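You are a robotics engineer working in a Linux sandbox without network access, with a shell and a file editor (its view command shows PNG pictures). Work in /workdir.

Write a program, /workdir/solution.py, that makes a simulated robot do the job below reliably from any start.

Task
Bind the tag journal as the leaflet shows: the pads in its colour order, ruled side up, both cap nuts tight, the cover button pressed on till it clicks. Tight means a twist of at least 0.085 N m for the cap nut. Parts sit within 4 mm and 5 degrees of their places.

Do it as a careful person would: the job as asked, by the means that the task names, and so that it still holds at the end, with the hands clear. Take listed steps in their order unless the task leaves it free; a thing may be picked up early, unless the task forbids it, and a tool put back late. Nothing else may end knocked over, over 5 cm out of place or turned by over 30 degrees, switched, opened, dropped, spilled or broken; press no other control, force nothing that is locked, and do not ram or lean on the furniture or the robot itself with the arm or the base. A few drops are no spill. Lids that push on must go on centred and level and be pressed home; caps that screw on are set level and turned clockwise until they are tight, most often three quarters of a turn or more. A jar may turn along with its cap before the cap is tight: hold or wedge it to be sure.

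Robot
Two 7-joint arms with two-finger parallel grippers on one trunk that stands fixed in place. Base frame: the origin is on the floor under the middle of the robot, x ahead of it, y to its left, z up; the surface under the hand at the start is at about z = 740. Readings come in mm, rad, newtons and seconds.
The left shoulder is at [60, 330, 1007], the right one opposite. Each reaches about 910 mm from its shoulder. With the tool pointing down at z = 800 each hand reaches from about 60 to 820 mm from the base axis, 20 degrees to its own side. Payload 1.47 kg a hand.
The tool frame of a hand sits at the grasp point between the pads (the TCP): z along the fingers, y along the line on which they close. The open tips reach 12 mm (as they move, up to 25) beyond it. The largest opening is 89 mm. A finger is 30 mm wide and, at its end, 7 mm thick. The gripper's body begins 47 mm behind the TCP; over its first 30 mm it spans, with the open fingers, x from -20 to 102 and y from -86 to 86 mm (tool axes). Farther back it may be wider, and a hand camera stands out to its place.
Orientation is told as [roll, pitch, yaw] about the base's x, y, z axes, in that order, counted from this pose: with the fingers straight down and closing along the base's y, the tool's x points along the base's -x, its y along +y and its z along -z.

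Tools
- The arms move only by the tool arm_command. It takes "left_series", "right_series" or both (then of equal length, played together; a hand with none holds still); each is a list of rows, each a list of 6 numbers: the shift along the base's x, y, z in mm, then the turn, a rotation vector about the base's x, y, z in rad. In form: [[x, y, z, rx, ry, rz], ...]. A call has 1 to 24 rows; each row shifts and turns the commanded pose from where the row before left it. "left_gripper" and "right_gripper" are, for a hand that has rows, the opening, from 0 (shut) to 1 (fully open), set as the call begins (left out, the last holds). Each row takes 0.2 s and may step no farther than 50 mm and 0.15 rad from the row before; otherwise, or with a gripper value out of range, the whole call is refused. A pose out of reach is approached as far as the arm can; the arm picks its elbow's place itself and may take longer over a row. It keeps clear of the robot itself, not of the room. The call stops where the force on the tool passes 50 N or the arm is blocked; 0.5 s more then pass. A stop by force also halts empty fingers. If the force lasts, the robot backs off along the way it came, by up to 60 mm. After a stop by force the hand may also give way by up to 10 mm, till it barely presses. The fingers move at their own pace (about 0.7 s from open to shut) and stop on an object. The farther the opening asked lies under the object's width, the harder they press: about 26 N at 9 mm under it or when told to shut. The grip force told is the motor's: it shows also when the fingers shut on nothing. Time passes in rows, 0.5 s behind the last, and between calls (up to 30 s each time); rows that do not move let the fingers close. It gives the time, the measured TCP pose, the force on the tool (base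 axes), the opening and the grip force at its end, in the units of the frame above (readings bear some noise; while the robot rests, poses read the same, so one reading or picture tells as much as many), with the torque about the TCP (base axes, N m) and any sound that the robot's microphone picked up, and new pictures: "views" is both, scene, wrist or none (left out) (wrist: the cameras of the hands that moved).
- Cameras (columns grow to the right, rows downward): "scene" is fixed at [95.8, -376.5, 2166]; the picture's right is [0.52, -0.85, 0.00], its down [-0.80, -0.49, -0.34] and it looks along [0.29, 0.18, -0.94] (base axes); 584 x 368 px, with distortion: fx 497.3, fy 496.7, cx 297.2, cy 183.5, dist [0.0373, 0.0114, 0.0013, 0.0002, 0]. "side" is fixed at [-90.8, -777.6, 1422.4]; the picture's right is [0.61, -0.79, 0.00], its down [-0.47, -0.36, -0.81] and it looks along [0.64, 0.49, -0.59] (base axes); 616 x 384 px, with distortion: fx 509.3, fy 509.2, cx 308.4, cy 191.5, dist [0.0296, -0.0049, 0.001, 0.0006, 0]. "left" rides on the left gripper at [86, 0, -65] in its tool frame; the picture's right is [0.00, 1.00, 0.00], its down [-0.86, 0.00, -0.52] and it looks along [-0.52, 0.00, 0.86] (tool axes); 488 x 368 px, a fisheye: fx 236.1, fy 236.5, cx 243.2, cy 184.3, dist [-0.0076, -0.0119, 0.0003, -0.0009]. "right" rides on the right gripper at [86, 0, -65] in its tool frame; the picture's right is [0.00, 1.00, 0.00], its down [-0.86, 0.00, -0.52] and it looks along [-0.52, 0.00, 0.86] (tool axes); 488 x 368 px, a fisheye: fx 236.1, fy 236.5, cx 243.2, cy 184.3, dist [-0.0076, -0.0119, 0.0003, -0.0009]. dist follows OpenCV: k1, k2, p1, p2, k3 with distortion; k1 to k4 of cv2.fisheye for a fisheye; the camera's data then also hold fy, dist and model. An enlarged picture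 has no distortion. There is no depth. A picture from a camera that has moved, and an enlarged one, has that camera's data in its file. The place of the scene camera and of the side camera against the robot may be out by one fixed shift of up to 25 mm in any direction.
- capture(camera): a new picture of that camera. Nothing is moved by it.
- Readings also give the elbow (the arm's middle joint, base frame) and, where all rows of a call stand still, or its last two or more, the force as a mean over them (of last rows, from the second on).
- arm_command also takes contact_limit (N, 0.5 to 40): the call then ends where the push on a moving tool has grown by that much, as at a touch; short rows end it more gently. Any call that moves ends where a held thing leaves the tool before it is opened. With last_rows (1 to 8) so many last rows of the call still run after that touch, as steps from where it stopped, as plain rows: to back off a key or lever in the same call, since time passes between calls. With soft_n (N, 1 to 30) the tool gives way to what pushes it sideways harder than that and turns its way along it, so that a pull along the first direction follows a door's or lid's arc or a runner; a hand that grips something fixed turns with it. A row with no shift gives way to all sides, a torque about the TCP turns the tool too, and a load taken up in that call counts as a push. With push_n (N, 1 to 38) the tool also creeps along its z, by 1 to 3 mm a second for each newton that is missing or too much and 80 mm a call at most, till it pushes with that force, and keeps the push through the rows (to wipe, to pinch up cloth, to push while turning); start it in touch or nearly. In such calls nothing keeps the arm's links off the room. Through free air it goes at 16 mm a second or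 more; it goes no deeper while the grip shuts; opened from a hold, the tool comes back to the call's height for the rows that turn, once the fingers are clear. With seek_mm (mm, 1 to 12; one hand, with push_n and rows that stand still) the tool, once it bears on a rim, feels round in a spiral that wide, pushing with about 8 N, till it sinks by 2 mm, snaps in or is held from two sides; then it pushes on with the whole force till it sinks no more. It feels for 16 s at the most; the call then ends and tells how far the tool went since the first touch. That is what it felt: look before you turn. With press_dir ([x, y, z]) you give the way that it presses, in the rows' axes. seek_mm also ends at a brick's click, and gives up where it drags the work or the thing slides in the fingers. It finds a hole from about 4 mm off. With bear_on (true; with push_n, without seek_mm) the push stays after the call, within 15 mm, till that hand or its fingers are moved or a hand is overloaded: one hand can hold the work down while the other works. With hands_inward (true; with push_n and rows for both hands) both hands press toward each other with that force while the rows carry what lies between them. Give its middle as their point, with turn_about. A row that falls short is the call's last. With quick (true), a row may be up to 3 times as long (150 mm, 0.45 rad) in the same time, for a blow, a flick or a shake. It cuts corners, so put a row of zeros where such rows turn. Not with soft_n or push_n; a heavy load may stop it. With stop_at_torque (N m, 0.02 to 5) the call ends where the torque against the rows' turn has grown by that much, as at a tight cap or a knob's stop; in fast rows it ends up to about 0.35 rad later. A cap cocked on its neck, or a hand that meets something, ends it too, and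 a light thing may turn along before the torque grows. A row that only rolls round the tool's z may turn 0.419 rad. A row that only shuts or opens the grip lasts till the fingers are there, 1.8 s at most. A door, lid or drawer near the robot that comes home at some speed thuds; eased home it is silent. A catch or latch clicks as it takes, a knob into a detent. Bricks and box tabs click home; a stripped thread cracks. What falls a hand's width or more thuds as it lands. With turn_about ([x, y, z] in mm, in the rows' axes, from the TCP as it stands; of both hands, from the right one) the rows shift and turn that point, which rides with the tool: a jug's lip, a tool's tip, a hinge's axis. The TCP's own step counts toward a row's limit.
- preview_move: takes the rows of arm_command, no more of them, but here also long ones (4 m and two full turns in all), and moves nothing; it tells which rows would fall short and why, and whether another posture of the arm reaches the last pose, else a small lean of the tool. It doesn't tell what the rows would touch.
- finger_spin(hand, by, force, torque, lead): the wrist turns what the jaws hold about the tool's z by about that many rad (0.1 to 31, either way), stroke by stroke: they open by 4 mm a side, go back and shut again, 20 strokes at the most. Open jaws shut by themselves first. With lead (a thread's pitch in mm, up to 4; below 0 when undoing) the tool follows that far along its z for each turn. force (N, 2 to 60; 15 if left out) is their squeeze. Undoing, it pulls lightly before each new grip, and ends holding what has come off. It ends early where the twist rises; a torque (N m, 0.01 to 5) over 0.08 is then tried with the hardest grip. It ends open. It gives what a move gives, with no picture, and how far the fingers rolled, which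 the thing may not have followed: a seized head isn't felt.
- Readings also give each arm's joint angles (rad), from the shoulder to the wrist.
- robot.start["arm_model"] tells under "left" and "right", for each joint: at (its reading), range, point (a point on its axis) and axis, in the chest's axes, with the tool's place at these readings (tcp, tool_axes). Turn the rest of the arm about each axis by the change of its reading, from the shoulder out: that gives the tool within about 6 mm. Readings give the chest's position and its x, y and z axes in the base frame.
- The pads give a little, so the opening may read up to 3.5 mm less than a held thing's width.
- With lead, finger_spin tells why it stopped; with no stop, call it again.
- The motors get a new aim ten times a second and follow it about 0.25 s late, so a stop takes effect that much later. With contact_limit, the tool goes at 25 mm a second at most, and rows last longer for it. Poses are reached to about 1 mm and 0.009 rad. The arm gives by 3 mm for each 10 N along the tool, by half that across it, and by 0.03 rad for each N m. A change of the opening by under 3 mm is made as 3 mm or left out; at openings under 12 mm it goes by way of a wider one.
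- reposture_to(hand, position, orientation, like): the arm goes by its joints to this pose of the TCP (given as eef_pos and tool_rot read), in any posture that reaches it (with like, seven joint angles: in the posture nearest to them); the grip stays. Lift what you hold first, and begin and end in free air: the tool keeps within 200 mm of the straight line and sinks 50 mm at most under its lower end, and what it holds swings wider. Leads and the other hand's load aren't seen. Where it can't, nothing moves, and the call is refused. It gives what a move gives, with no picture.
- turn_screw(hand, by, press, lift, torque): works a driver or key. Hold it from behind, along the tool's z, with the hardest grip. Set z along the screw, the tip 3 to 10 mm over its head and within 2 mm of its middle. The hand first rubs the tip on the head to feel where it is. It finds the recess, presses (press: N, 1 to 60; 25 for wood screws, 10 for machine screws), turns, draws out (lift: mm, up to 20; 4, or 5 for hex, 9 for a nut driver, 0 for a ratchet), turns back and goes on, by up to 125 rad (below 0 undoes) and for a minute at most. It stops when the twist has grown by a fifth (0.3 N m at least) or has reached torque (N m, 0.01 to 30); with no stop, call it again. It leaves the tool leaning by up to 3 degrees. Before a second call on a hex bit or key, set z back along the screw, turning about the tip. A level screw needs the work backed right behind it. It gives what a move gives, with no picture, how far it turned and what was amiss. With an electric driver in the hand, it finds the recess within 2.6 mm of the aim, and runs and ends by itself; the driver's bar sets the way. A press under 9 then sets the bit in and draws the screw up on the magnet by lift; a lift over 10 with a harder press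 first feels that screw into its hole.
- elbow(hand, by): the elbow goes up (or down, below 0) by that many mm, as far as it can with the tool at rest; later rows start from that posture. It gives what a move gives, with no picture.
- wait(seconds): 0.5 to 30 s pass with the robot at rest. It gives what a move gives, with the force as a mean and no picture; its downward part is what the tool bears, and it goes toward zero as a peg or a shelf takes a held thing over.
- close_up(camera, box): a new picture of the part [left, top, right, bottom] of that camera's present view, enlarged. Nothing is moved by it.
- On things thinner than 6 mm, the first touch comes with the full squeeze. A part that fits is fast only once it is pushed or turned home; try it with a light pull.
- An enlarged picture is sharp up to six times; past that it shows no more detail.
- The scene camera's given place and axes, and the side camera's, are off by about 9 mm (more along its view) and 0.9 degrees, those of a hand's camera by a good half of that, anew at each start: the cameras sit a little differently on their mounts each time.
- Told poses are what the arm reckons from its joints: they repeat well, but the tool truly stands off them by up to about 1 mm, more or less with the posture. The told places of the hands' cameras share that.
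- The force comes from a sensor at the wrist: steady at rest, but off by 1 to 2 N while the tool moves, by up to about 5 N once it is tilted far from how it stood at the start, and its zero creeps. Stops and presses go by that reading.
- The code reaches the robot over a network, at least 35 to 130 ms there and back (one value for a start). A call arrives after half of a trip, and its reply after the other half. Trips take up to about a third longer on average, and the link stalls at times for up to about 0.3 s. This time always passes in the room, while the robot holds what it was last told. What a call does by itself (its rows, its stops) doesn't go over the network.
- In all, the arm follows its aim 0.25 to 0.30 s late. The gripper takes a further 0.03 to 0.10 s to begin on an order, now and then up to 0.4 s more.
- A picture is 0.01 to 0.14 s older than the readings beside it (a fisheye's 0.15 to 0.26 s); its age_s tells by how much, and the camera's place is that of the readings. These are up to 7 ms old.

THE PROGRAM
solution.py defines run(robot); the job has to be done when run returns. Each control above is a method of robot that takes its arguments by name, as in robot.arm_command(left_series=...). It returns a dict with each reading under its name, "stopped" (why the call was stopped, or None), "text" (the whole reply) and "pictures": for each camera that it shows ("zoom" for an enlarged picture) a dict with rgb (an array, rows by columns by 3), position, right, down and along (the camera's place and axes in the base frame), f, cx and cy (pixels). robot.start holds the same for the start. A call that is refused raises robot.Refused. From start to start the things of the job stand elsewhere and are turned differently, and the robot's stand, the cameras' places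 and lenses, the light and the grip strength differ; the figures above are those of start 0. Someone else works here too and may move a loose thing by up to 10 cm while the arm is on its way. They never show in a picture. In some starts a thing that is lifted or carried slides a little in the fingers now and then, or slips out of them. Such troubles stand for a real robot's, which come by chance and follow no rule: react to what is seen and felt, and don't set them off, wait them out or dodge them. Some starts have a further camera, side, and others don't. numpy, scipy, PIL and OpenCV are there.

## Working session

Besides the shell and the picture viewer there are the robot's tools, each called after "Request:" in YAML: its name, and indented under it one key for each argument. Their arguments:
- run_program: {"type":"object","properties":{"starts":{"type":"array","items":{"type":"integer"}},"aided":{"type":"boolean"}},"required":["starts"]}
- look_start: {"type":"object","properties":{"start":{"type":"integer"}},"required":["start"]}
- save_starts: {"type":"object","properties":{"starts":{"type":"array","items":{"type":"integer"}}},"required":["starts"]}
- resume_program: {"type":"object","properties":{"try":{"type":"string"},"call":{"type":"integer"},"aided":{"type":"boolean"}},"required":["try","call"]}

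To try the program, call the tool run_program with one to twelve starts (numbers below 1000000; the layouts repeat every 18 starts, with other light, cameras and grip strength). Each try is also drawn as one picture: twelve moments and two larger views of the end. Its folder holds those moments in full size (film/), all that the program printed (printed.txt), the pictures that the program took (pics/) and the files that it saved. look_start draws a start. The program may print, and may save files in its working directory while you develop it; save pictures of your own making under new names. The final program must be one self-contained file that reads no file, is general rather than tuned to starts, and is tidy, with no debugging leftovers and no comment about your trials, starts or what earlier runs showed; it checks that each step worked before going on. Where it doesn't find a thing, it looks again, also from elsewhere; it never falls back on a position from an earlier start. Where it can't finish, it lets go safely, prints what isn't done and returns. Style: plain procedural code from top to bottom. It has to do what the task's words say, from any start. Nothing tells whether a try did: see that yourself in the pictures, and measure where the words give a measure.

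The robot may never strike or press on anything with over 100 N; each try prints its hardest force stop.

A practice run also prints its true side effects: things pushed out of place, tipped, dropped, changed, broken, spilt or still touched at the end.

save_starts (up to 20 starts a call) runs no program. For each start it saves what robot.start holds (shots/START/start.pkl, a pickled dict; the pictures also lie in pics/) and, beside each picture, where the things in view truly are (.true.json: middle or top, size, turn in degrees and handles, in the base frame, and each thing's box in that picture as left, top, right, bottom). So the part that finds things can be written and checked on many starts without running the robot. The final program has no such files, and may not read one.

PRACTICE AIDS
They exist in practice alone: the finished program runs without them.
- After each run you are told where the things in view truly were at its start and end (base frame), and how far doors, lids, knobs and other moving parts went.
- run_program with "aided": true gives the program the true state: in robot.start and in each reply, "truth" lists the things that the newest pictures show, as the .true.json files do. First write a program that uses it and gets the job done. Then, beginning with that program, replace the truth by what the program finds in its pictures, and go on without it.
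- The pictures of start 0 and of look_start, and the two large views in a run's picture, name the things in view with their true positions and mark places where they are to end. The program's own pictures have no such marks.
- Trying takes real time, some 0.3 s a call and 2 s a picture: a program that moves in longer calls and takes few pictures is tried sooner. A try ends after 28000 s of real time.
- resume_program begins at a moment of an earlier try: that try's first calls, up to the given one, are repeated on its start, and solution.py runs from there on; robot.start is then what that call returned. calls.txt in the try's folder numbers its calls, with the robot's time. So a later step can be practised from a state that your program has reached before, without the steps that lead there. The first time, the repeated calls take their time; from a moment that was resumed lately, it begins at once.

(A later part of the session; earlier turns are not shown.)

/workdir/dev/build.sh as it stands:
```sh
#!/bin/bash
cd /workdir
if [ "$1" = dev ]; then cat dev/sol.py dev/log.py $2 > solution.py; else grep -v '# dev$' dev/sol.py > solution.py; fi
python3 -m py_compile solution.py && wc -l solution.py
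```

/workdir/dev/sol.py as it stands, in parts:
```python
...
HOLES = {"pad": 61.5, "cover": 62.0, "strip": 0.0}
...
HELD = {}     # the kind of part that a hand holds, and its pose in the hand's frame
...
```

View /workdir/tmp/m.png

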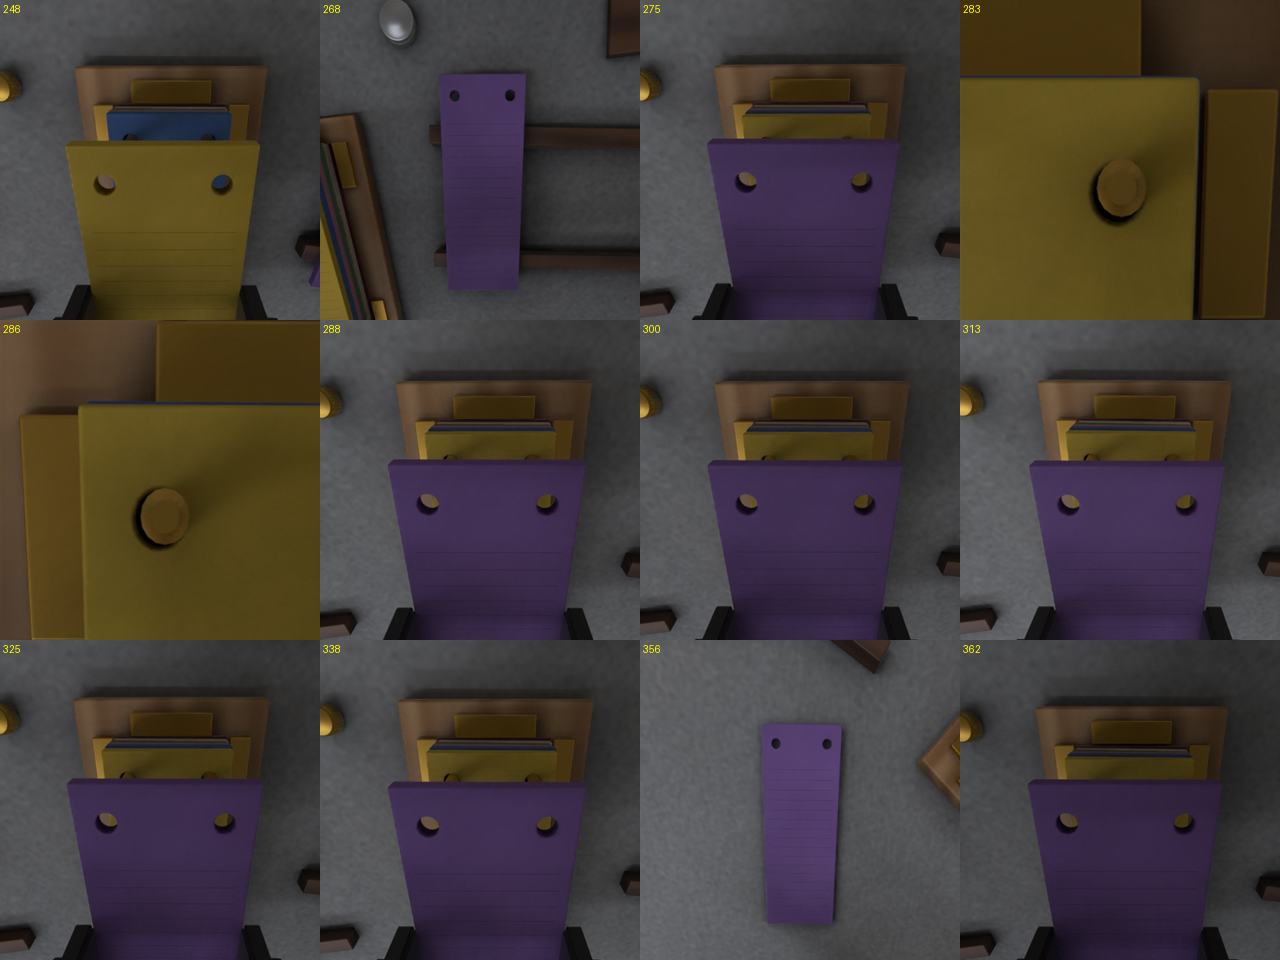

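```bash
cd /workdir; cat > solution.py <<'E'
def run(robot):
    print(robot.start["right_eef_pos"], robot.start["right_tool_rot"])
    r = robot.close_up(camera="right", box=[160, 20, 330, 190])
    for t in r["truth"]:
        s = str(t)
        if any(k in s for k in ("pad", "back board")): print(s[:260])
    for k in range(8):
        r = robot.arm_command(right_series=[[0, 0, -1.1, 0, 0, 0], [0]*6, [0]*6, [0]*6])
        print(r["right_eef_pos"], r["right_tool_rot"], r["right_wrist_force"], r["right_wrist_torque"])
        if k in (3, 7): robot.close_up(camera="right", box=[160, 20, 330, 190])
E
```

```text
(no output)
```

Request:
resume_program:
  try: "runs/071_start4025"
  call: 241
  aided: true

```text
start 4025: the program ran to its end; ended at 436 s after 11 calls; force stops 0; side effects: journal pad purple is still touched; picture: runs/073_start4025/film.png
truly, at the start (base frame, mm): paper pad middle [508.0, 129.0, 757.0], turned -82.0 degrees; paper pad middle [583.0, -418.0, 757.0], turned -97.0 degrees; paper pad middle [541.0, -43.0, 757.0], turned -79.0 degrees; paper pad middle [493.0, 216.0, 757.0], turned -82.0 degrees; paper pad middle [562.0, -593.0, 757.0], turned -97.0 degrees; paper pad middle [595.0, -331.0, 757.0], turned -96.0 degrees; paper pad middle [522.0, 43.0, 757.0], turned -82.0 degrees; cover board middle [572.0, -506.0, 758.0], turned -97.0 degrees; binding strip middle [777.0, 126.0, 756.0], turned -118.0 degrees; cap nut middle [648.0, -112.0, 747.0], turned -140.0 degrees; cap nut middle [515.0, -714.0, 747.0], turned 20.0 degrees; cover button middle [707.0, -287.0, 746.0], turned -30.0 degrees; paper rest middle [514.0, 86.0, 747.0], turned -80.0 degrees; back board middle [565.0, -200.0, 783.0], turned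 -90.0 degrees; fittings board middle [761.0, 95.0, 747.0], turned -118.0 degrees
truly, at the end (base frame, mm): paper pad middle [566.0, -199.0, 759.0], turned -90.0 degrees; paper pad middle [566.0, -198.0, 765.0], turned -91.0 degrees; paper pad middle [566.0, -198.0, 771.0], turned -90.0 degrees; paper pad middle [566.0, -199.0, 777.0], turned -90.0 degrees; paper pad middle [566.0, -198.0, 783.0], turned -90.0 degrees; paper pad middle [567.0, -199.0, 816.0], turned -90.0 degrees; paper pad middle [522.0, 43.0, 757.0], turned -82.0 degrees; cover board middle [572.0, -506.0, 758.0], turned -97.0 degrees; binding strip middle [777.0, 126.0, 756.0], turned -118.0 degrees; cap nut middle [648.0, -112.0, 747.0], turned -140.0 degrees; cap nut middle [515.0, -714.0, 747.0], turned 20.0 degrees; cover button middle [707.0, -287.0, 746.0], turned -30.0 degrees; back board middle [565.0, -199.0, 783.0], turned -90.0 degrees; paper rest middle [574.0, -461.0, 747.0], turned -97.0 degrees; leaflet middle [880.0, -228.0, 873.0], turned -90.0 degrees; paper rest middle [514.0, 86.0, 747.0], turned -80.0 degrees
[570.9, -199.8, 844.6] [0.004, -0.021, 3.134]
{'name': 'paper pad', 'centre': [566.0, -199.0, 759.0], 'size': [56.0, 147.0, 6.0], 'yaw': -90.0, 'tilt': 0, 'foot_top_z': [756.0, 762.0]}
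{'name': 'paper pad', 'centre': [566.0, -198.0, 765.0], 'size': [56.0, 147.0, 6.0], 'yaw': -91.0, 'tilt': 0, 'foot_top_z': [762.0, 768.0]}
{'name': 'paper pad', 'centre': [566.0, -198.0, 771.0], 'size': [56.0, 147.0, 6.0], 'yaw': -90.0, 'tilt': 0, 'foot_top_z': [768.0, 774.0]}
{'name': 'paper pad', 'centre': [566.0, -199.0, 777.0], 'size': [56.0, 147.0, 6.0], 'yaw': -90.0, 'tilt': 0, 'foot_top_z': [774.0, 780.0]}
{'name': 'paper pad', 'centre': [565.0, -198.0, 783.0], 'size': [56.0, 147.0, 6.0], 'yaw': -90.0, 'tilt': 0, 'foot_top_z': [780.0, 786.0]}
{'name': 'paper pad', 'centre': [567.0, -199.0, 824.0], 'size': [56.0, 147.0, 6.0], 'yaw': -90.0, 'tilt': 0, 'foot_top_z': [821.0, 827.0]}
{'name': 'paper pad', 'centre': [522.0, 43.0, 757.0], 'size': [56.0, 147.0, 6.0], 'yaw': -82.0, 'tilt': 0, 'foot_top_z': [754.0, 760.0]}
{'name': 'back board', 'centre': [565.0, -199.0, 783.0], 'size': [58.0, 150.0, 63.0], 'yaw': -90.0, 'tilt': 0, 'foot_top_z': [752.0, 815.0]}
[571.2, -199.5, 843.7] [0.004, -0.019, 3.134] [-0.1, 0.3, -1.2] [-0.05, -0.01, -0.01]
[571.0, -199.3, 842.7] [0.004, -0.019, 3.134] [0.0, 0.1, -1.4] [-0.02, 0.0, -0.01]
[571.1, -199.5, 841.6] [0.004, -0.019, 3.134] [0.1, 0.3, -1.3] [-0.05, 0.02, -0.01]
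[570.9, -199.3, 840.4] [0.004, -0.019, 3.134] [0.0, 0.4, -1.3] [-0.06, -0.01, -0.01]
[571.1, -199.2, 839.3] [0.004, -0.019, 3.134] [0.0, 0.4, -1.3] [-0.07, 0.0, -0.01]
[570.9, -199.5, 838.2] [0.004, -0.019, 3.134] [0.1, 0.5, -1.2] [-0.09, 0.02, -0.01]
[571.0, -199.3, 837.3] [0.004, -0.019, 3.134] [-0.6, 0.4, -0.3] [-0.06, -0.02, 0.0]
[570.9, -199.3, 836.9] [0.003, -0.018, 3.135] [-1.0, 0.3, 0.8] [-0.03, -0.08, 0.01]
```

```bash
cd /workdir; cat > solution.py <<'E'
def run(robot):
    s = robot.start
    print(s["right_eef_pos"], s["right_tool_rot"], s["right_wrist_force"], s["stopped"])
    r = robot.close_up(camera="right", box=[160, 20, 330, 190])
    for t in r["truth"]:
        s = str(t)
        if t["centre"][2] > 800 and "pad" in s or "back board" in s: print(s[:260])
    for k in range(8):
        r = robot.arm_command(right_series=[[0, 0, -1.1, 0, 0, 0], [0]*6, [0]*6, [0]*6])
        print(r["right_eef_pos"], r["right_tool_rot"], r["right_wrist_force"], r["right_wrist_torque"])
        if k in (3, 7): robot.close_up(camera="right", box=[160, 20, 330, 190])
E
```

```text
(no output)
```

Request:
resume_program:
  try: "runs/071_start4025"
  call: 242
  aided: true

```text
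start 4025: the program ran to its end; ended at 437 s after 11 calls; force stops 0; side effects: journal pad purple is still touched; picture: runs/074_start4025/film.png
truly, at the start (base frame, mm): paper pad middle [508.0, 129.0, 757.0], turned -82.0 degrees; paper pad middle [583.0, -418.0, 757.0], turned -97.0 degrees; paper pad middle [541.0, -43.0, 757.0], turned -79.0 degrees; paper pad middle [493.0, 216.0, 757.0], turned -82.0 degrees; paper pad middle [562.0, -593.0, 757.0], turned -97.0 degrees; paper pad middle [595.0, -331.0, 757.0], turned -96.0 degrees; paper pad middle [522.0, 43.0, 757.0], turned -82.0 degrees; cover board middle [572.0, -506.0, 758.0], turned -97.0 degrees; binding strip middle [777.0, 126.0, 756.0], turned -118.0 degrees; cap nut middle [648.0, -112.0, 747.0], turned -140.0 degrees; cap nut middle [515.0, -714.0, 747.0], turned 20.0 degrees; cover button middle [707.0, -287.0, 746.0], turned -30.0 degrees; paper rest middle [514.0, 86.0, 747.0], turned -80.0 degrees; back board middle [565.0, -200.0, 783.0], turned -90.0 degrees; fittings board middle [761.0, 95.0, 747.0], turned -118.0 degrees
truly, at the end (base frame, mm): paper pad middle [566.0, -199.0, 759.0], turned -90.0 degrees; paper pad middle [566.0, -198.0, 765.0], turned -91.0 degrees; paper pad middle [566.0, -198.0, 771.0], turned -90.0 degrees; paper pad middle [567.0, -199.0, 777.0], turned -90.0 degrees; paper pad middle [566.0, -198.0, 783.0], turned -90.0 degrees; paper pad middle [567.0, -198.0, 808.0], turned -90.0 degrees; paper pad middle [522.0, 43.0, 757.0], turned -82.0 degrees; cover board middle [572.0, -506.0, 758.0], turned -97.0 degrees; binding strip middle [777.0, 126.0, 756.0], turned -118.0 degrees; cap nut middle [648.0, -112.0, 747.0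], turned -140.0 degrees; cap nut middle [515.0, -714.0, 747.0], turned 20.0 degrees; cover button middle [707.0, -287.0, 746.0], turned -30.0 degrees; back board middle [566.0, -199.0, 783.0], turned -90.0 degrees; paper rest middle [574.0, -461.0, 747.0], turned -97.0 degrees; leaflet middle [880.0, -228.0, 873.0], turned -90.0 degrees; paper rest middle [514.0, 86.0, 747.0], turned -80.0 degrees
[571.5, -199.5, 837.6] [0.004, -0.019, 3.134] [-0.2, 0.1, -1.1] stopped in row 4 (right hand): the force on the tool changed by as much as was asked; the commanded pose now lies on the row's line, as far along as the tool got
{'name': 'paper pad', 'centre': [567.0, -199.0, 817.0], 'size': [56.0, 147.0, 6.0], 'yaw': -90.0, 'tilt': 0, 'foot_top_z': [813.0, 821.0]}
{'name': 'back board', 'centre': [565.0, -199.0, 783.0], 'size': [58.0, 150.0, 63.0], 'yaw': -90.0, 'tilt': 0, 'foot_top_z': [752.0, 815.0]}
[571.4, -199.3, 837.1] [0.004, -0.017, 3.134] [-0.9, 0.2, 0.5] [-0.01, -0.06, 0.0]
[571.2, -198.9, 836.9] [0.004, -0.017, 3.134] [-1.3, 0.2, 0.9] [-0.01, -0.08, 0.01]
[571.1, -198.9, 834.5] [0.003, -0.019, 3.135] [-0.1, 0.2, -1.5] [-0.05, 0.05, -0.01]
[571.1, -198.8, 833.5] [0.003, -0.019, 3.135] [0.1, 0.3, -1.3] [-0.05, 0.03, -0.01]
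[571.1, -199.0, 832.4] [0.003, -0.019, 3.135] [0.1, 0.4, -1.2] [-0.07, 0.02, -0.01]
[571.1, -198.8, 831.2] [0.003, -0.019, 3.135] [0.1, 0.3, -1.2] [-0.05, 0.02, -0.01]
[570.9, -199.1, 830.1] [0.003, -0.019, 3.135] [0.2, 0.3, -1.2] [-0.05, 0.03, -0.01]
[570.9, -199.1, 829.0] [0.003, -0.019, 3.135] [0.1, 0.2, -1.3] [-0.03, 0.03, 0.0]
```

```bash
cd /workdir; cat > solution.py <<'E'
def run(robot):
    Z = [[0]*6]*3
    robot.arm_command(right_series=[[2.5, 0, -3, 0, 0, 0]] + Z)
    for k in range(12):
        r = robot.arm_command(right_series=[[0, 0, -1.1, 0, 0, 0]] + Z)
        print(r["right_eef_pos"], r["right_tool_rot"], r["right_wrist_force"], r["right_wrist_torque"])
    r = robot.close_up(camera="right", box=[160, 20, 330, 190])
    for t in r["truth"]:
        s = str(t)
        if t["centre"][2] > 800 and "pad" in s or "back board" in s: print(s[:260])
E
```

```text
(no output)
```

Request:
resume_program:
  try: "runs/071_start4025"
  call: 241
  aided: true

```text
start 4025: the program ran to its end; ended at 443 s after 14 calls; force stops 0; side effects: journal pad purple is still touched; picture: runs/075_start4025/film.png
truly, at the start (base frame, mm): paper pad middle [508.0, 129.0, 757.0], turned -82.0 degrees; paper pad middle [583.0, -418.0, 757.0], turned -97.0 degrees; paper pad middle [541.0, -43.0, 757.0], turned -79.0 degrees; paper pad middle [493.0, 216.0, 757.0], turned -82.0 degrees; paper pad middle [562.0, -593.0, 757.0], turned -97.0 degrees; paper pad middle [595.0, -331.0, 757.0], turned -96.0 degrees; paper pad middle [522.0, 43.0, 757.0], turned -82.0 degrees; cover board middle [572.0, -506.0, 758.0], turned -97.0 degrees; binding strip middle [777.0, 126.0, 756.0], turned -118.0 degrees; cap nut middle [648.0, -112.0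, 747.0], turned -140.0 degrees; cap nut middle [515.0, -714.0, 747.0], turned 20.0 degrees; cover button middle [707.0, -287.0, 746.0], turned -30.0 degrees; paper rest middle [514.0, 86.0, 747.0], turned -80.0 degrees; back board middle [565.0, -200.0, 783.0], turned -90.0 degrees; fittings board middle [761.0, 95.0, 747.0], turned -118.0 degrees
truly, at the end (base frame, mm): paper pad middle [566.0, -199.0, 759.0], turned -90.0 degrees; paper pad middle [566.0, -198.0, 765.0], turned -91.0 degrees; paper pad middle [566.0, -198.0, 771.0], turned -90.0 degrees; paper pad middle [567.0, -199.0, 777.0], turned -90.0 degrees; paper pad middle [566.0, -198.0, 783.0], turned -90.0 degrees; paper pad middle [570.0, -198.0, 812.0], turned -90.0 degrees; paper pad middle [522.0, 43.0, 757.0], turned -82.0 degrees; cover board middle [572.0, -506.0, 758.0], turned -97.0 degrees; binding strip middle [777.0, 126.0, 756.0], turned -118.0 degrees; cap nut middle [648.0, -112.0, 747.0], turned -140.0 degrees; cap nut middle [515.0, -714.0, 747.0], turned 20.0 degrees; cover button middle [707.0, -287.0, 746.0], turned -30.0 degrees; back board middle [566.0, -199.0, 783.0], turned -90.0 degrees; paper rest middle [574.0, -461.0, 747.0], turned -97.0 degrees; leaflet middle [880.0, -228.0, 873.0], turned -90.0 degrees; paper rest middle [514.0, 86.0, 747.0], turned -80.0 degrees
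[573.3, -199.2, 840.8] [0.004, -0.019, 3.134] [0.0, 0.3, -1.3] [-0.05, 0.0, -0.01]
[573.3, -199.2, 839.8] [0.004, -0.019, 3.134] [-0.1, 0.3, -1.4] [-0.04, -0.01, -0.01]
[573.2, -199.1, 838.8] [0.004, -0.019, 3.134] [-0.1, 0.3, -1.3] [-0.04, -0.01, -0.01]
[573.5, -199.0, 838.4] [0.003, -0.016, 3.134] [0.7, 0.5, 0.4] [0.01, -0.09, 0.0]
[573.9, -199.0, 838.2] [0.002, -0.012, 3.135] [-0.9, 0.1, 2.7] [0.01, -0.18, -0.01]
[574.0, -199.0, 838.2] [0.002, -0.012, 3.135] [-0.5, 0.1, 2.6] [0.03, -0.18, 0.0]
[574.1, -199.0, 836.9] [0.004, -0.012, 3.135] [-1.4, 0.2, 3.5] [-0.02, -0.22, -0.01]
[574.1, -199.1, 836.6] [0.002, -0.009, 3.135] [0.1, 0.8, 3.6] [-0.02, -0.26, 0.01]
[574.2, -199.2, 835.2] [0.0, -0.005, 3.135] [0.0, 0.7, 3.6] [-0.07, -0.25, 0.01]
[573.9, -198.9, 834.4] [0.002, -0.005, 3.133] [-1.1, 0.0, 4.8] [-0.11, -0.26, -0.04]
[574.0, -199.1, 833.7] [0.0, -0.003, 3.135] [-0.4, 0.6, 4.7] [-0.09, -0.25, -0.01]
[574.0, -198.9, 832.5] [0.0, -0.005, 3.133] [-1.1, -0.3, 4.8] [-0.07, -0.28, -0.04]
{'name': 'paper pad', 'centre': [570.0, -198.0, 812.0], 'size': [56.0, 147.0, 6.0], 'yaw': -90.0, 'tilt': 6, 'foot_top_z': [802.0, 823.0]}
{'name': 'back board', 'centre': [566.0, -199.0, 783.0], 'size': [58.0, 150.0, 63.0], 'yaw': -90.0, 'tilt': 0, 'foot_top_z': [752.0, 815.0]}
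```

```bash
cd /workdir; cat > solution.py <<'E'
import numpy as np
def run(robot):
    Z = [[0]*6]*3
    home = np.array(robot.start["right_eef_pos"]); now = home.copy()
    def to(p):
        nonlocal now
        for _ in range(3):
            d = p - now
            if _ and np.abs(d[:2]).max() < 0.25: break
            r = robot.arm_command(right_series=[[*(d/2),0,0,0]]*2 + Z); now = np.array(r["right_eef_pos"])
    for dx, dy in ((-1,0),(-0.5,0),(0,0),(-1,0.9),(-1,-0.9),(-2,0),(0.3,0),(0,0.6),(0,-0.6),(-2.4,0),(0.6,0)):
        for step in (1.0, 3.5):
            to(np.r_[now[:2], home[2]])
            to(home + [dx, dy, 0]); at = now - home
            r = robot.arm_command(right_series=[[0,0,-step,0,0,0]]*int(14/step), contact_limit=4)
            now = np.array(r["right_eef_pos"])
            print(dx, dy, step, at.round(1), round(now[2]-home[2],1), "STOP" if r["stopped"] else "in", r["right_wrist_force"])
E
```

```text
(no output)
```

Request:
resume_program:
  try: "runs/071_start4025"
  call: 241
  aided: true

```text
start 4025: the program ran to its end; ended at 639 s after 126 calls; force stops 0; side effects: journal pad purple is still touched; picture: runs/076_start4025/film.png
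truly, at the start (base frame, mm): paper pad middle [508.0, 129.0, 757.0], turned -82.0 degrees; paper pad middle [583.0, -418.0, 757.0], turned -97.0 degrees; paper pad middle [541.0, -43.0, 757.0], turned -79.0 degrees; paper pad middle [493.0, 216.0, 757.0], turned -82.0 degrees; paper pad middle [562.0, -593.0, 757.0], turned -97.0 degrees; paper pad middle [595.0, -331.0, 757.0], turned -96.0 degrees; paper pad middle [522.0, 43.0, 757.0], turned -82.0 degrees; cover board middle [572.0, -506.0, 758.0], turned -97.0 degrees; binding strip middle [777.0, 126.0, 756.0], turned -118.0 degrees; cap nut middle [648.0, -112.0, 747.0], turned -140.0 degrees; cap nut middle [515.0, -714.0, 747.0], turned 20.0 degrees; cover button middle [707.0, -287.0, 746.0], turned -30.0 degrees; paper rest middle [514.0, 86.0, 747.0], turned -80.0 degrees; back board middle [565.0, -200.0, 783.0], turned -90.0 degrees; fittings board middle [761.0, 95.0, 747.0], turned -118.0 degrees
truly, at the end (base frame, mm): paper pad middle [565.0, -199.0, 759.0], turned -91.0 degrees; paper pad middle [565.0, -198.0, 765.0], turned -91.0 degrees; paper pad middle [565.0, -199.0, 771.0], turned -91.0 degrees; paper pad middle [565.0, -199.0, 777.0], turned -91.0 degrees; paper pad middle [565.0, -199.0, 783.0], turned -90.0 degrees; paper pad middle [568.0, -199.0, 815.0], turned -91.0 degrees; paper pad middle [522.0, 43.0, 757.0], turned -82.0 degrees; cover board middle [572.0, -506.0, 758.0], turned -97.0 degrees; binding strip middle [777.0, 126.0, 756.0], turned -118.0 degrees; cap nut middle [648.0, -112.0, 747.0], turned -140.0 degrees; cap nut middle [515.0, -714.0, 747.0], turned 20.0 degrees; cover button middle [707.0, -287.0, 746.0], turned -30.0 degrees; back board middle [565.0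, -200.0, 783.0], turned -90.0 degrees; paper rest middle [574.0, -461.0, 747.0], turned -97.0 degrees; leaflet middle [880.0, -228.0, 873.0], turned -90.0 degrees; paper rest middle [514.0, 86.0, 747.0], turned -80.0 degrees
-1 0 1.0 [-1.1 -0.3  0.3] -14.6 in [0.1, 0.4, -1.0]
-1 0 3.5 [-1.4 -0.4  0.1] -13.9 in [0.1, 0.5, -1.1]
-0.5 0 1.0 [-0.7  1.2 -0.4] -8.2 STOP [-0.2, 0.5, -1.3]
-0.5 0 3.5 [-0.6  0.2 -0.8] -14.6 in [0.0, 0.2, -1.4]
0 0 1.0 [0.1 0.  0.1] -8.2 STOP [-0.7, 0.2, -1.0]
0 0 3.5 [ 0.   0.  -0.3] -14.1 in [0.1, 0.6, -1.0]
-1 0.9 1.0 [-1.4  1.3 -0.2] -14.5 in [-0.1, 0.4, -1.1]
-1 0.9 3.5 [-1.6  0.9  0.5] -14.2 in [0.1, 0.3, -1.1]
-1 -0.9 1.0 [-1.2 -1.5 -1. ] -6.6 STOP [-0.2, 0.6, -0.9]
-1 -0.9 3.5 [-1.1 -0.7  0.6] -13.8 in [-0.1, 0.6, -1.0]
-2 0 1.0 [-2.8 -0.2 -0.1] -15.1 in [0.7, 0.3, -0.9]
-2 0 3.5 [-2.1  0.5 -0.2] -15.0 in [0.0, 0.7, -1.0]
0.3 0 1.0 [ 0.3 -0.2 -0.1] -7.3 STOP [-0.8, 0.4, -0.9]
0.3 0 3.5 [ 0.2  0.8 -0.3] -7.3 STOP [-0.2, 0.4, -1.0]
0 0.6 1.0 [-0.6  0.5  0.1] -9.3 STOP [-0.9, 0.0, -1.0]
0 0.6 3.5 [0.4 0.5 0.1] -8.7 STOP [-1.1, 0.6, -0.9]
0 -0.6 1.0 [ 0.2 -1.   0.2] -9.1 STOP [-1.3, 0.4, -0.1]
0 -0.6 3.5 [-0.2 -0.7  0. ] -9.0 STOP [-0.5, 0.2, -1.2]
-2.4 0 1.0 [-2.4  0.7 -0.4] -13.9 in [0.0, 0.2, -0.9]
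-2.4 0 3.5 [-2.2  0.4 -0.5] -14.8 in [-0.3, 0.2, -1.0]
0.6 0 1.0 [ 0.2 -0.3  0.9] -8.6 STOP [-0.7, 0.2, -0.3]
0.6 0 3.5 [ 0.7 -0.3 -0.8] -8.9 STOP [-0.7, 0.2, -0.2]
```

```bash
cd /workdir; cat > solution.py <<'E'
import numpy as np
def run(robot):
    Z = [[0]*6]*3
    home = np.array(robot.start["right_eef_pos"]); now = home.copy()
    def to(p):
        nonlocal now
        for _ in range(4):
            d = p - now
            if _ and np.abs(d[:2]).max() < 0.25: break
            r = robot.arm_command(right_series=[[*(d/2),0,0,0]]*2 + Z); now = np.array(r["right_eef_pos"])
    for dx, dy in ((0,0),(0.2,0),(0,0.7),(0,-0.7),(0.5,0),(-1.5,1.5),(-1.5,-1.5),(-3.0,0),(-3.4,0),(0.8,0),(-1.5,2),(-1.5,-2),(1.3,0),(-1.5,0)):
        to(np.r_[now[:2], home[2]])
        to(home + [dx, dy, 0]); at = now - home; out = []
        for k in range(3):
            r = robot.arm_command(right_series=[[0,0,-3.5,0,0,0]]*(4 if k == 0 else 2), contact_limit=4)
            now = np.array(r["right_eef_pos"])
            out.append((round(float(now[2]-home[2]),1), "STOP" if r["stopped"] else "in", r["right_wrist_force"]))
            if not r["stopped"]: break
        t = [t for t in robot.capture(camera="right")["truth"] if t["centre"][2] > 800 and "pad" in t["name"]]
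        print(dx, dy, at.round(1)[:2], out, t[0]["foot_top_z"])
E
```

```text
(no output)
```

Request:
resume_program:
  try: "runs/071_start4025"
  call: 241
  aided: true

```text
start 4025: the program ran to its end; ended at 602 s after 131 calls; force stops 0; side effects: journal pad purple is still touched; picture: runs/077_start4025/film.png
truly, at the start (base frame, mm): paper pad middle [508.0, 129.0, 757.0], turned -82.0 degrees; paper pad middle [583.0, -418.0, 757.0], turned -97.0 degrees; paper pad middle [541.0, -43.0, 757.0], turned -79.0 degrees; paper pad middle [493.0, 216.0, 757.0], turned -82.0 degrees; paper pad middle [562.0, -593.0, 757.0], turned -97.0 degrees; paper pad middle [595.0, -331.0, 757.0], turned -96.0 degrees; paper pad middle [522.0, 43.0, 757.0], turned -82.0 degrees; cover board middle [572.0, -506.0, 758.0], turned -97.0 degrees; binding strip middle [777.0, 126.0, 756.0], turned -118.0 degrees; cap nut middle [648.0, -112.0, 747.0], turned -140.0 degrees; cap nut middle [515.0, -714.0, 747.0], turned 20.0 degrees; cover button middle [707.0, -287.0, 746.0], turned -30.0 degrees; paper rest middle [514.0, 86.0, 747.0], turned -80.0 degrees; back board middle [565.0, -200.0, 783.0], turned -90.0 degrees; fittings board middle [761.0, 95.0, 747.0], turned -118.0 degrees
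truly, at the end (base frame, mm): paper pad middle [566.0, -199.0, 759.0], turned -90.0 degrees; paper pad middle [566.0, -198.0, 765.0], turned -90.0 degrees; paper pad middle [566.0, -198.0, 771.0], turned -90.0 degrees; paper pad middle [566.0, -199.0, 777.0], turned -90.0 degrees; paper pad middle [565.0, -198.0, 783.0], turned -90.0 degrees; paper pad middle [565.0, -199.0, 810.0], turned -91.0 degrees; paper pad middle [522.0, 43.0, 757.0], turned -82.0 degrees; cover board middle [572.0, -506.0, 758.0], turned -97.0 degrees; binding strip middle [777.0, 126.0, 756.0], turned -118.0 degrees; cap nut middle [648.0, -112.0, 747.0], turned -140.0 degrees; cap nut middle [515.0, -714.0, 747.0], turned 20.0 degrees; cover button middle [707.0, -287.0, 746.0], turned -30.0 degrees; back board middle [565.0, -199.0, 783.0], turned -90.0 degrees; paper rest middle [574.0, -461.0, 747.0], turned -97.0 degrees; paper rest middle [514.0, 86.0, 747.0], turned -80.0 degrees; leaflet middle [880.0, -228.0, 873.0], turned -90.0 degrees
0 0 [0.2 0. ] [(-14.1, 'in', [-0.1, 0.5, -1.1])] [806.0, 813.0]
0.2 0 [0.6 0.1] [(-7.5, 'STOP', [-0.1, 0.5, -1.2]), (-14.4, 'in', [0.0, 0.5, -1.2])] [806.0, 813.0]
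0 0.7 [0.6 0.6] [(-6.8, 'STOP', [0.0, 0.5, -1.2]), (-7.1, 'STOP', [0.0, 0.2, -0.7]), (-14.1, 'in', [-1.4, 0.2, -0.4])] [805.0, 814.0]
0 -0.7 [ 0.5 -1. ] [(-8.3, 'STOP', [-0.7, 0.4, -0.5]), (-9.3, 'STOP', [-0.2, 0.6, -1.2]), (-10.2, 'STOP', [-0.9, 0.3, -0.4])] [806.0, 821.0]
0.5 0 [0.6 0.4] [(-10.9, 'STOP', [-1.0, 0.4, -0.6]), (-11.4, 'STOP', [-0.3, 0.2, -1.1]), (-11.9, 'STOP', [-0.5, 0.2, -0.9])] [803.0, 821.0]
-1.5 1.5 [-2.5  1. ] [(-13.2, 'in', [0.8, 0.3, -1.3])] [802.0, 820.0]
-1.5 -1.5 [-1.6 -1.4] [(-11.4, 'STOP', [-0.3, 0.3, 0.4]), (-11.9, 'STOP', [-0.2, 0.4, -1.3]), (-18.7, 'in', [0.3, 0.3, -0.9])] [796.0, 815.0]
-3.0 0 [-2.4  0. ] [(-14.0, 'in', [0.2, 0.2, -0.9])] [801.0, 820.0]
-3.4 0 [-2.4  0.3] [(-13.1, 'in', [0.2, 0.4, 0.4])] [801.0, 821.0]
0.8 0 [0.7 0.2] [(-10.9, 'STOP', [-0.4, 0.4, -0.3]), (-11.2, 'STOP', [-0.6, 0.4, -0.4]), (-11.7, 'STOP', [-0.9, 0.2, 0.0])] [802.0, 823.0]
-1.5 2 [-1.2  1.6] [(-11.9, 'STOP', [-0.4, -0.1, -0.9]), (-13.2, 'STOP', [-0.2, 0.2, -0.9]), (-20.3, 'in', [0.3, -0.3, -0.7])] [794.0, 814.0]
-1.5 -2 [-1.1 -2.3] [(-12.1, 'STOP', [-0.6, 0.7, -0.3]), (-12.5, 'STOP', [-0.3, 0.2, -1.4]), (-12.6, 'STOP', [-0.7, 0.5, -0.6])] [800.0, 823.0]
1.3 0 [ 1.5 -0.1] [(-12.3, 'STOP', [-0.8, 0.2, -0.5]), (-12.4, 'STOP', [-1.2, 0.3, 0.0]), (-13.5, 'STOP', [-0.1, 0.3, -1.3])] [799.0, 823.0]
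-1.5 0 [-1.5  0.9] [(-14.4, 'in', [-0.5, 0.3, -1.2])] [798.0, 822.0]
```

```bash
cd /workdir; cat > solution.py <<'E'
import numpy as np
def run(robot):
    Z = [[0]*6]*3
    home = np.array(robot.start["right_eef_pos"]); now = home.copy()
    print(home, robot.start["right_tool_rot"])
    for t in robot.capture(camera="right")["truth"]:
        if t["centre"][2] > 800 and "pad" in t["name"] or "back" in t["name"]: print(t)
    def to(p):
        nonlocal now
        for _ in range(4):
            d = p - now
            if _ and np.abs(d[:2]).max() < 0.25: break
            r = robot.arm_command(right_series=[[*(d/2),0,0,0]]*2 + Z); now = np.array(r["right_eef_pos"])
    for dx, dy in ((-1,0),(-2,0),(0,0),(-1,1),(-1,-1),(0,1),(0,-1)):
        to(np.r_[now[:2], home[2]])
        to(home + [dx, dy, 0]); at = now - home; out = []
        r = robot.arm_command(right_series=[[0,0,-3.5,0,0,0]]*4, contact_limit=4)
        now = np.array(r["right_eef_pos"])
        print(dx, dy, at.round(1)[:2], round(float(now[2]-home[2]),1), "STOP" if r["stopped"] else "in", r["right_wrist_force"])
E
```

```text
(no output)
```

Request:
resume_program:
  try: "runs/071_start4025"
  call: 297
  aided: true

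```text
start 4025: the program ran to its end; ended at 566 s after 54 calls; force stops 0; side effects: journal pad purple is still touched; picture: runs/078_start4025/film.png
truly, at the start (base frame, mm): paper pad middle [508.0, 129.0, 757.0], turned -82.0 degrees; paper pad middle [583.0, -418.0, 757.0], turned -97.0 degrees; paper pad middle [541.0, -43.0, 757.0], turned -79.0 degrees; paper pad middle [493.0, 216.0, 757.0], turned -82.0 degrees; paper pad middle [562.0, -593.0, 757.0], turned -97.0 degrees; paper pad middle [595.0, -331.0, 757.0], turned -96.0 degrees; paper pad middle [522.0, 43.0, 757.0], turned -82.0 degrees; cover board middle [572.0, -506.0, 758.0], turned -97.0 degrees; binding strip middle [777.0, 126.0, 756.0], turned -118.0 degrees; cap nut middle [648.0, -112.0, 747.0], turned -140.0 degrees; cap nut middle [515.0, -714.0, 747.0], turned 20.0 degrees; cover button middle [707.0, -287.0, 746.0], turned -30.0 degrees; paper rest middle [514.0, 86.0, 747.0], turned -80.0 degrees; back board middle [565.0, -200.0, 783.0], turned -90.0 degrees; fittings board middle [761.0, 95.0, 747.0], turned -118.0 degrees
truly, at the end (base frame, mm): paper pad middle [566.0, -199.0, 759.0], turned -90.0 degrees; paper pad middle [566.0, -198.0, 765.0], turned -91.0 degrees; paper pad middle [566.0, -198.0, 771.0], turned -90.0 degrees; paper pad middle [566.0, -197.0, 777.0], turned -92.0 degrees; paper pad middle [566.0, -196.0, 783.0], turned -92.0 degrees; paper pad middle [565.0, -208.0, 802.0], turned -79.0 degrees; paper pad middle [522.0, 43.0, 757.0], turned -82.0 degrees; cover board middle [572.0, -506.0, 758.0], turned -97.0 degrees; binding strip middle [777.0, 126.0, 756.0], turned -118.0 degrees; cap nut middle [648.0, -112.0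, 747.0], turned -140.0 degrees; cap nut middle [515.0, -714.0, 747.0], turned 20.0 degrees; cover button middle [707.0, -287.0, 746.0], turned -30.0 degrees; back board middle [566.0, -199.0, 783.0], turned -90.0 degrees; paper rest middle [574.0, -461.0, 747.0], turned -97.0 degrees; paper rest middle [514.0, 86.0, 747.0], turned -80.0 degrees; leaflet middle [880.0, -228.0, 873.0], turned -90.0 degrees
[ 569.4 -199.7  834. ] [0.004, -0.04, 3.134]
{'name': 'paper pad', 'centre': [565.0, -207.0, 803.0], 'size': [56.0, 147.0, 6.0], 'yaw': -80.0, 'tilt': 17, 'foot_top_z': [781.0, 825.0]}
{'name': 'back board', 'centre': [566.0, -199.0, 783.0], 'size': [58.0, 150.0, 63.0], 'yaw': -90.0, 'tilt': 0, 'foot_top_z': [752.0, 815.0]}
-1 0 [-2.1 -0.3] -7.9 STOP [-0.7, 0.3, -0.3]
-2 0 [-2.4  0.1] -8.0 STOP [-0.4, 0.1, -0.3]
0 0 [-0.1 -0.1] -7.8 STOP [-0.3, 0.2, -0.2]
-1 1 [-0.8  1.6] -7.6 STOP [-0.3, 0.2, -0.1]
-1 -1 [-0.6 -0.3] -8.1 STOP [-0.5, 0.0, -0.1]
0 1 [0.2 0.2] -8.2 STOP [-0.7, 0.2, 0.0]
0 -1 [-0.5  0. ] -8.4 STOP [-0.8, 0.1, 0.0]
```

```bash
cd /workdir; cat dev/log.py | head -60; cat > dev/x_bias.py <<'E'

_log0, _run0 = log, run
_R = []
class _Enough(BaseException): pass
def log(*a):
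    _log0(*a)
    if a[0] == "line up" and HELD["right"][0] in HOLES:
        T = _R[0].capture(camera="right")["truth"]
        p = [t for t in T if t["centre"][2] > 812 and t["centre"][2] < 840]
        b = [t for t in T if t["name"] == "back board"]
        if p and b:
            _log0("BIAS", HELD["right"][0], p[0]["centre"][0] - b[0]["centre"][0], p[0]["centre"][1] - b[0]["centre"][1], p[0]["yaw"] - b[0]["yaw"], p[0]["foot_top_z"], a[1], HELD["right"][1])
    if a[0] == "seated" and a[1] == "cover":
        raise _Enough()
def run(robot):
    _R.append(robot)
    try: _run0(robot)
    except _Enough: pass
E
dev/build.sh dev dev/x_bias.py
```

```text
LOG = open("log.txt", "w")
np.set_printoptions(suppress=True, linewidth=220, precision=2)
def log(*a):
    print(f"{NOW['time_s']:.0f}", *[round(float(x), 2) if isinstance(x, (float, np.floating)) else x for x in a], file=LOG, flush=True)
def keep(tag, pic, **kw):
    import pickle
    white = WHITE[pic["hand"]]
    png = cv2.imencode(".png", np.round(pic["rgb"] * white).astype(np.uint8))[1]
    kw["more"] = [dict(p, rgb=cv2.imencode(".png", np.round(p["rgb"] * white).astype(np.uint8))[1], white=white) for p in kw.get("more", [])]
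    pickle.dump(dict(tag=tag, t=NOW["time_s"], pic=dict(pic, rgb=png, white=white), **kw), open("kept.pkl", "ab"))
_saved = [None]
def checkpoint(todo):
    import pickle
    if _saved[0] is not SURVEY[0]:
        _saved[0] = SURVEY[0]
        pickle.dump([dict(p, rgb=p["rgb"].astype(np.float16)) for p in SURVEY], open("survey.pkl", "wb"))
    lens = {h: dict(l, rgb=np.zeros(l["rgb"].shape, np.uint8)[..., :1]) for h, l in LENS.items()}
    pickle.dump(dict(t=NOW["time_s"], todo=todo, AIM=AIM, LENS=lens, WHITE=WHITE, LEADS=LEADS, CAPPED=CAPPED, FAILED=FAILED, SCENE=SCENE,
                     NOW={k: v for k, v in NOW.items() if k != "pictures"}), open("state.pkl", "ab"))
    log("PART", todo[0][0])
def restore(robot, run, name):
    import pickle
    f = open(f"/workdir/runs/{run}/state.pkl", "rb")
    while True:
        d = pickle.load(f)
        if d["todo"][0][0] == name: break
    for k in ("AIM", "LENS", "WHITE", "LEADS", "SCENE", "NOW"): globals()[k].update(d[k])
    CAPPED[:] = d["CAPPED"]; FAILED[:] = d["FAILED"]
    SURVEY[:] = [dict(p, rgb=p["rgb"].astype(np.float32)) for p in pickle.load(open(f"/workdir/runs/{run}/survey.pkl", "rb"))]
    SCENE["colours"] = [c for _, k, c in pickle.load(open(f"/workdir/runs/{run}/state.pkl", "rb"))["todo"] if k == "pad"]
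    return d["todo"]
1389 solution.py
```

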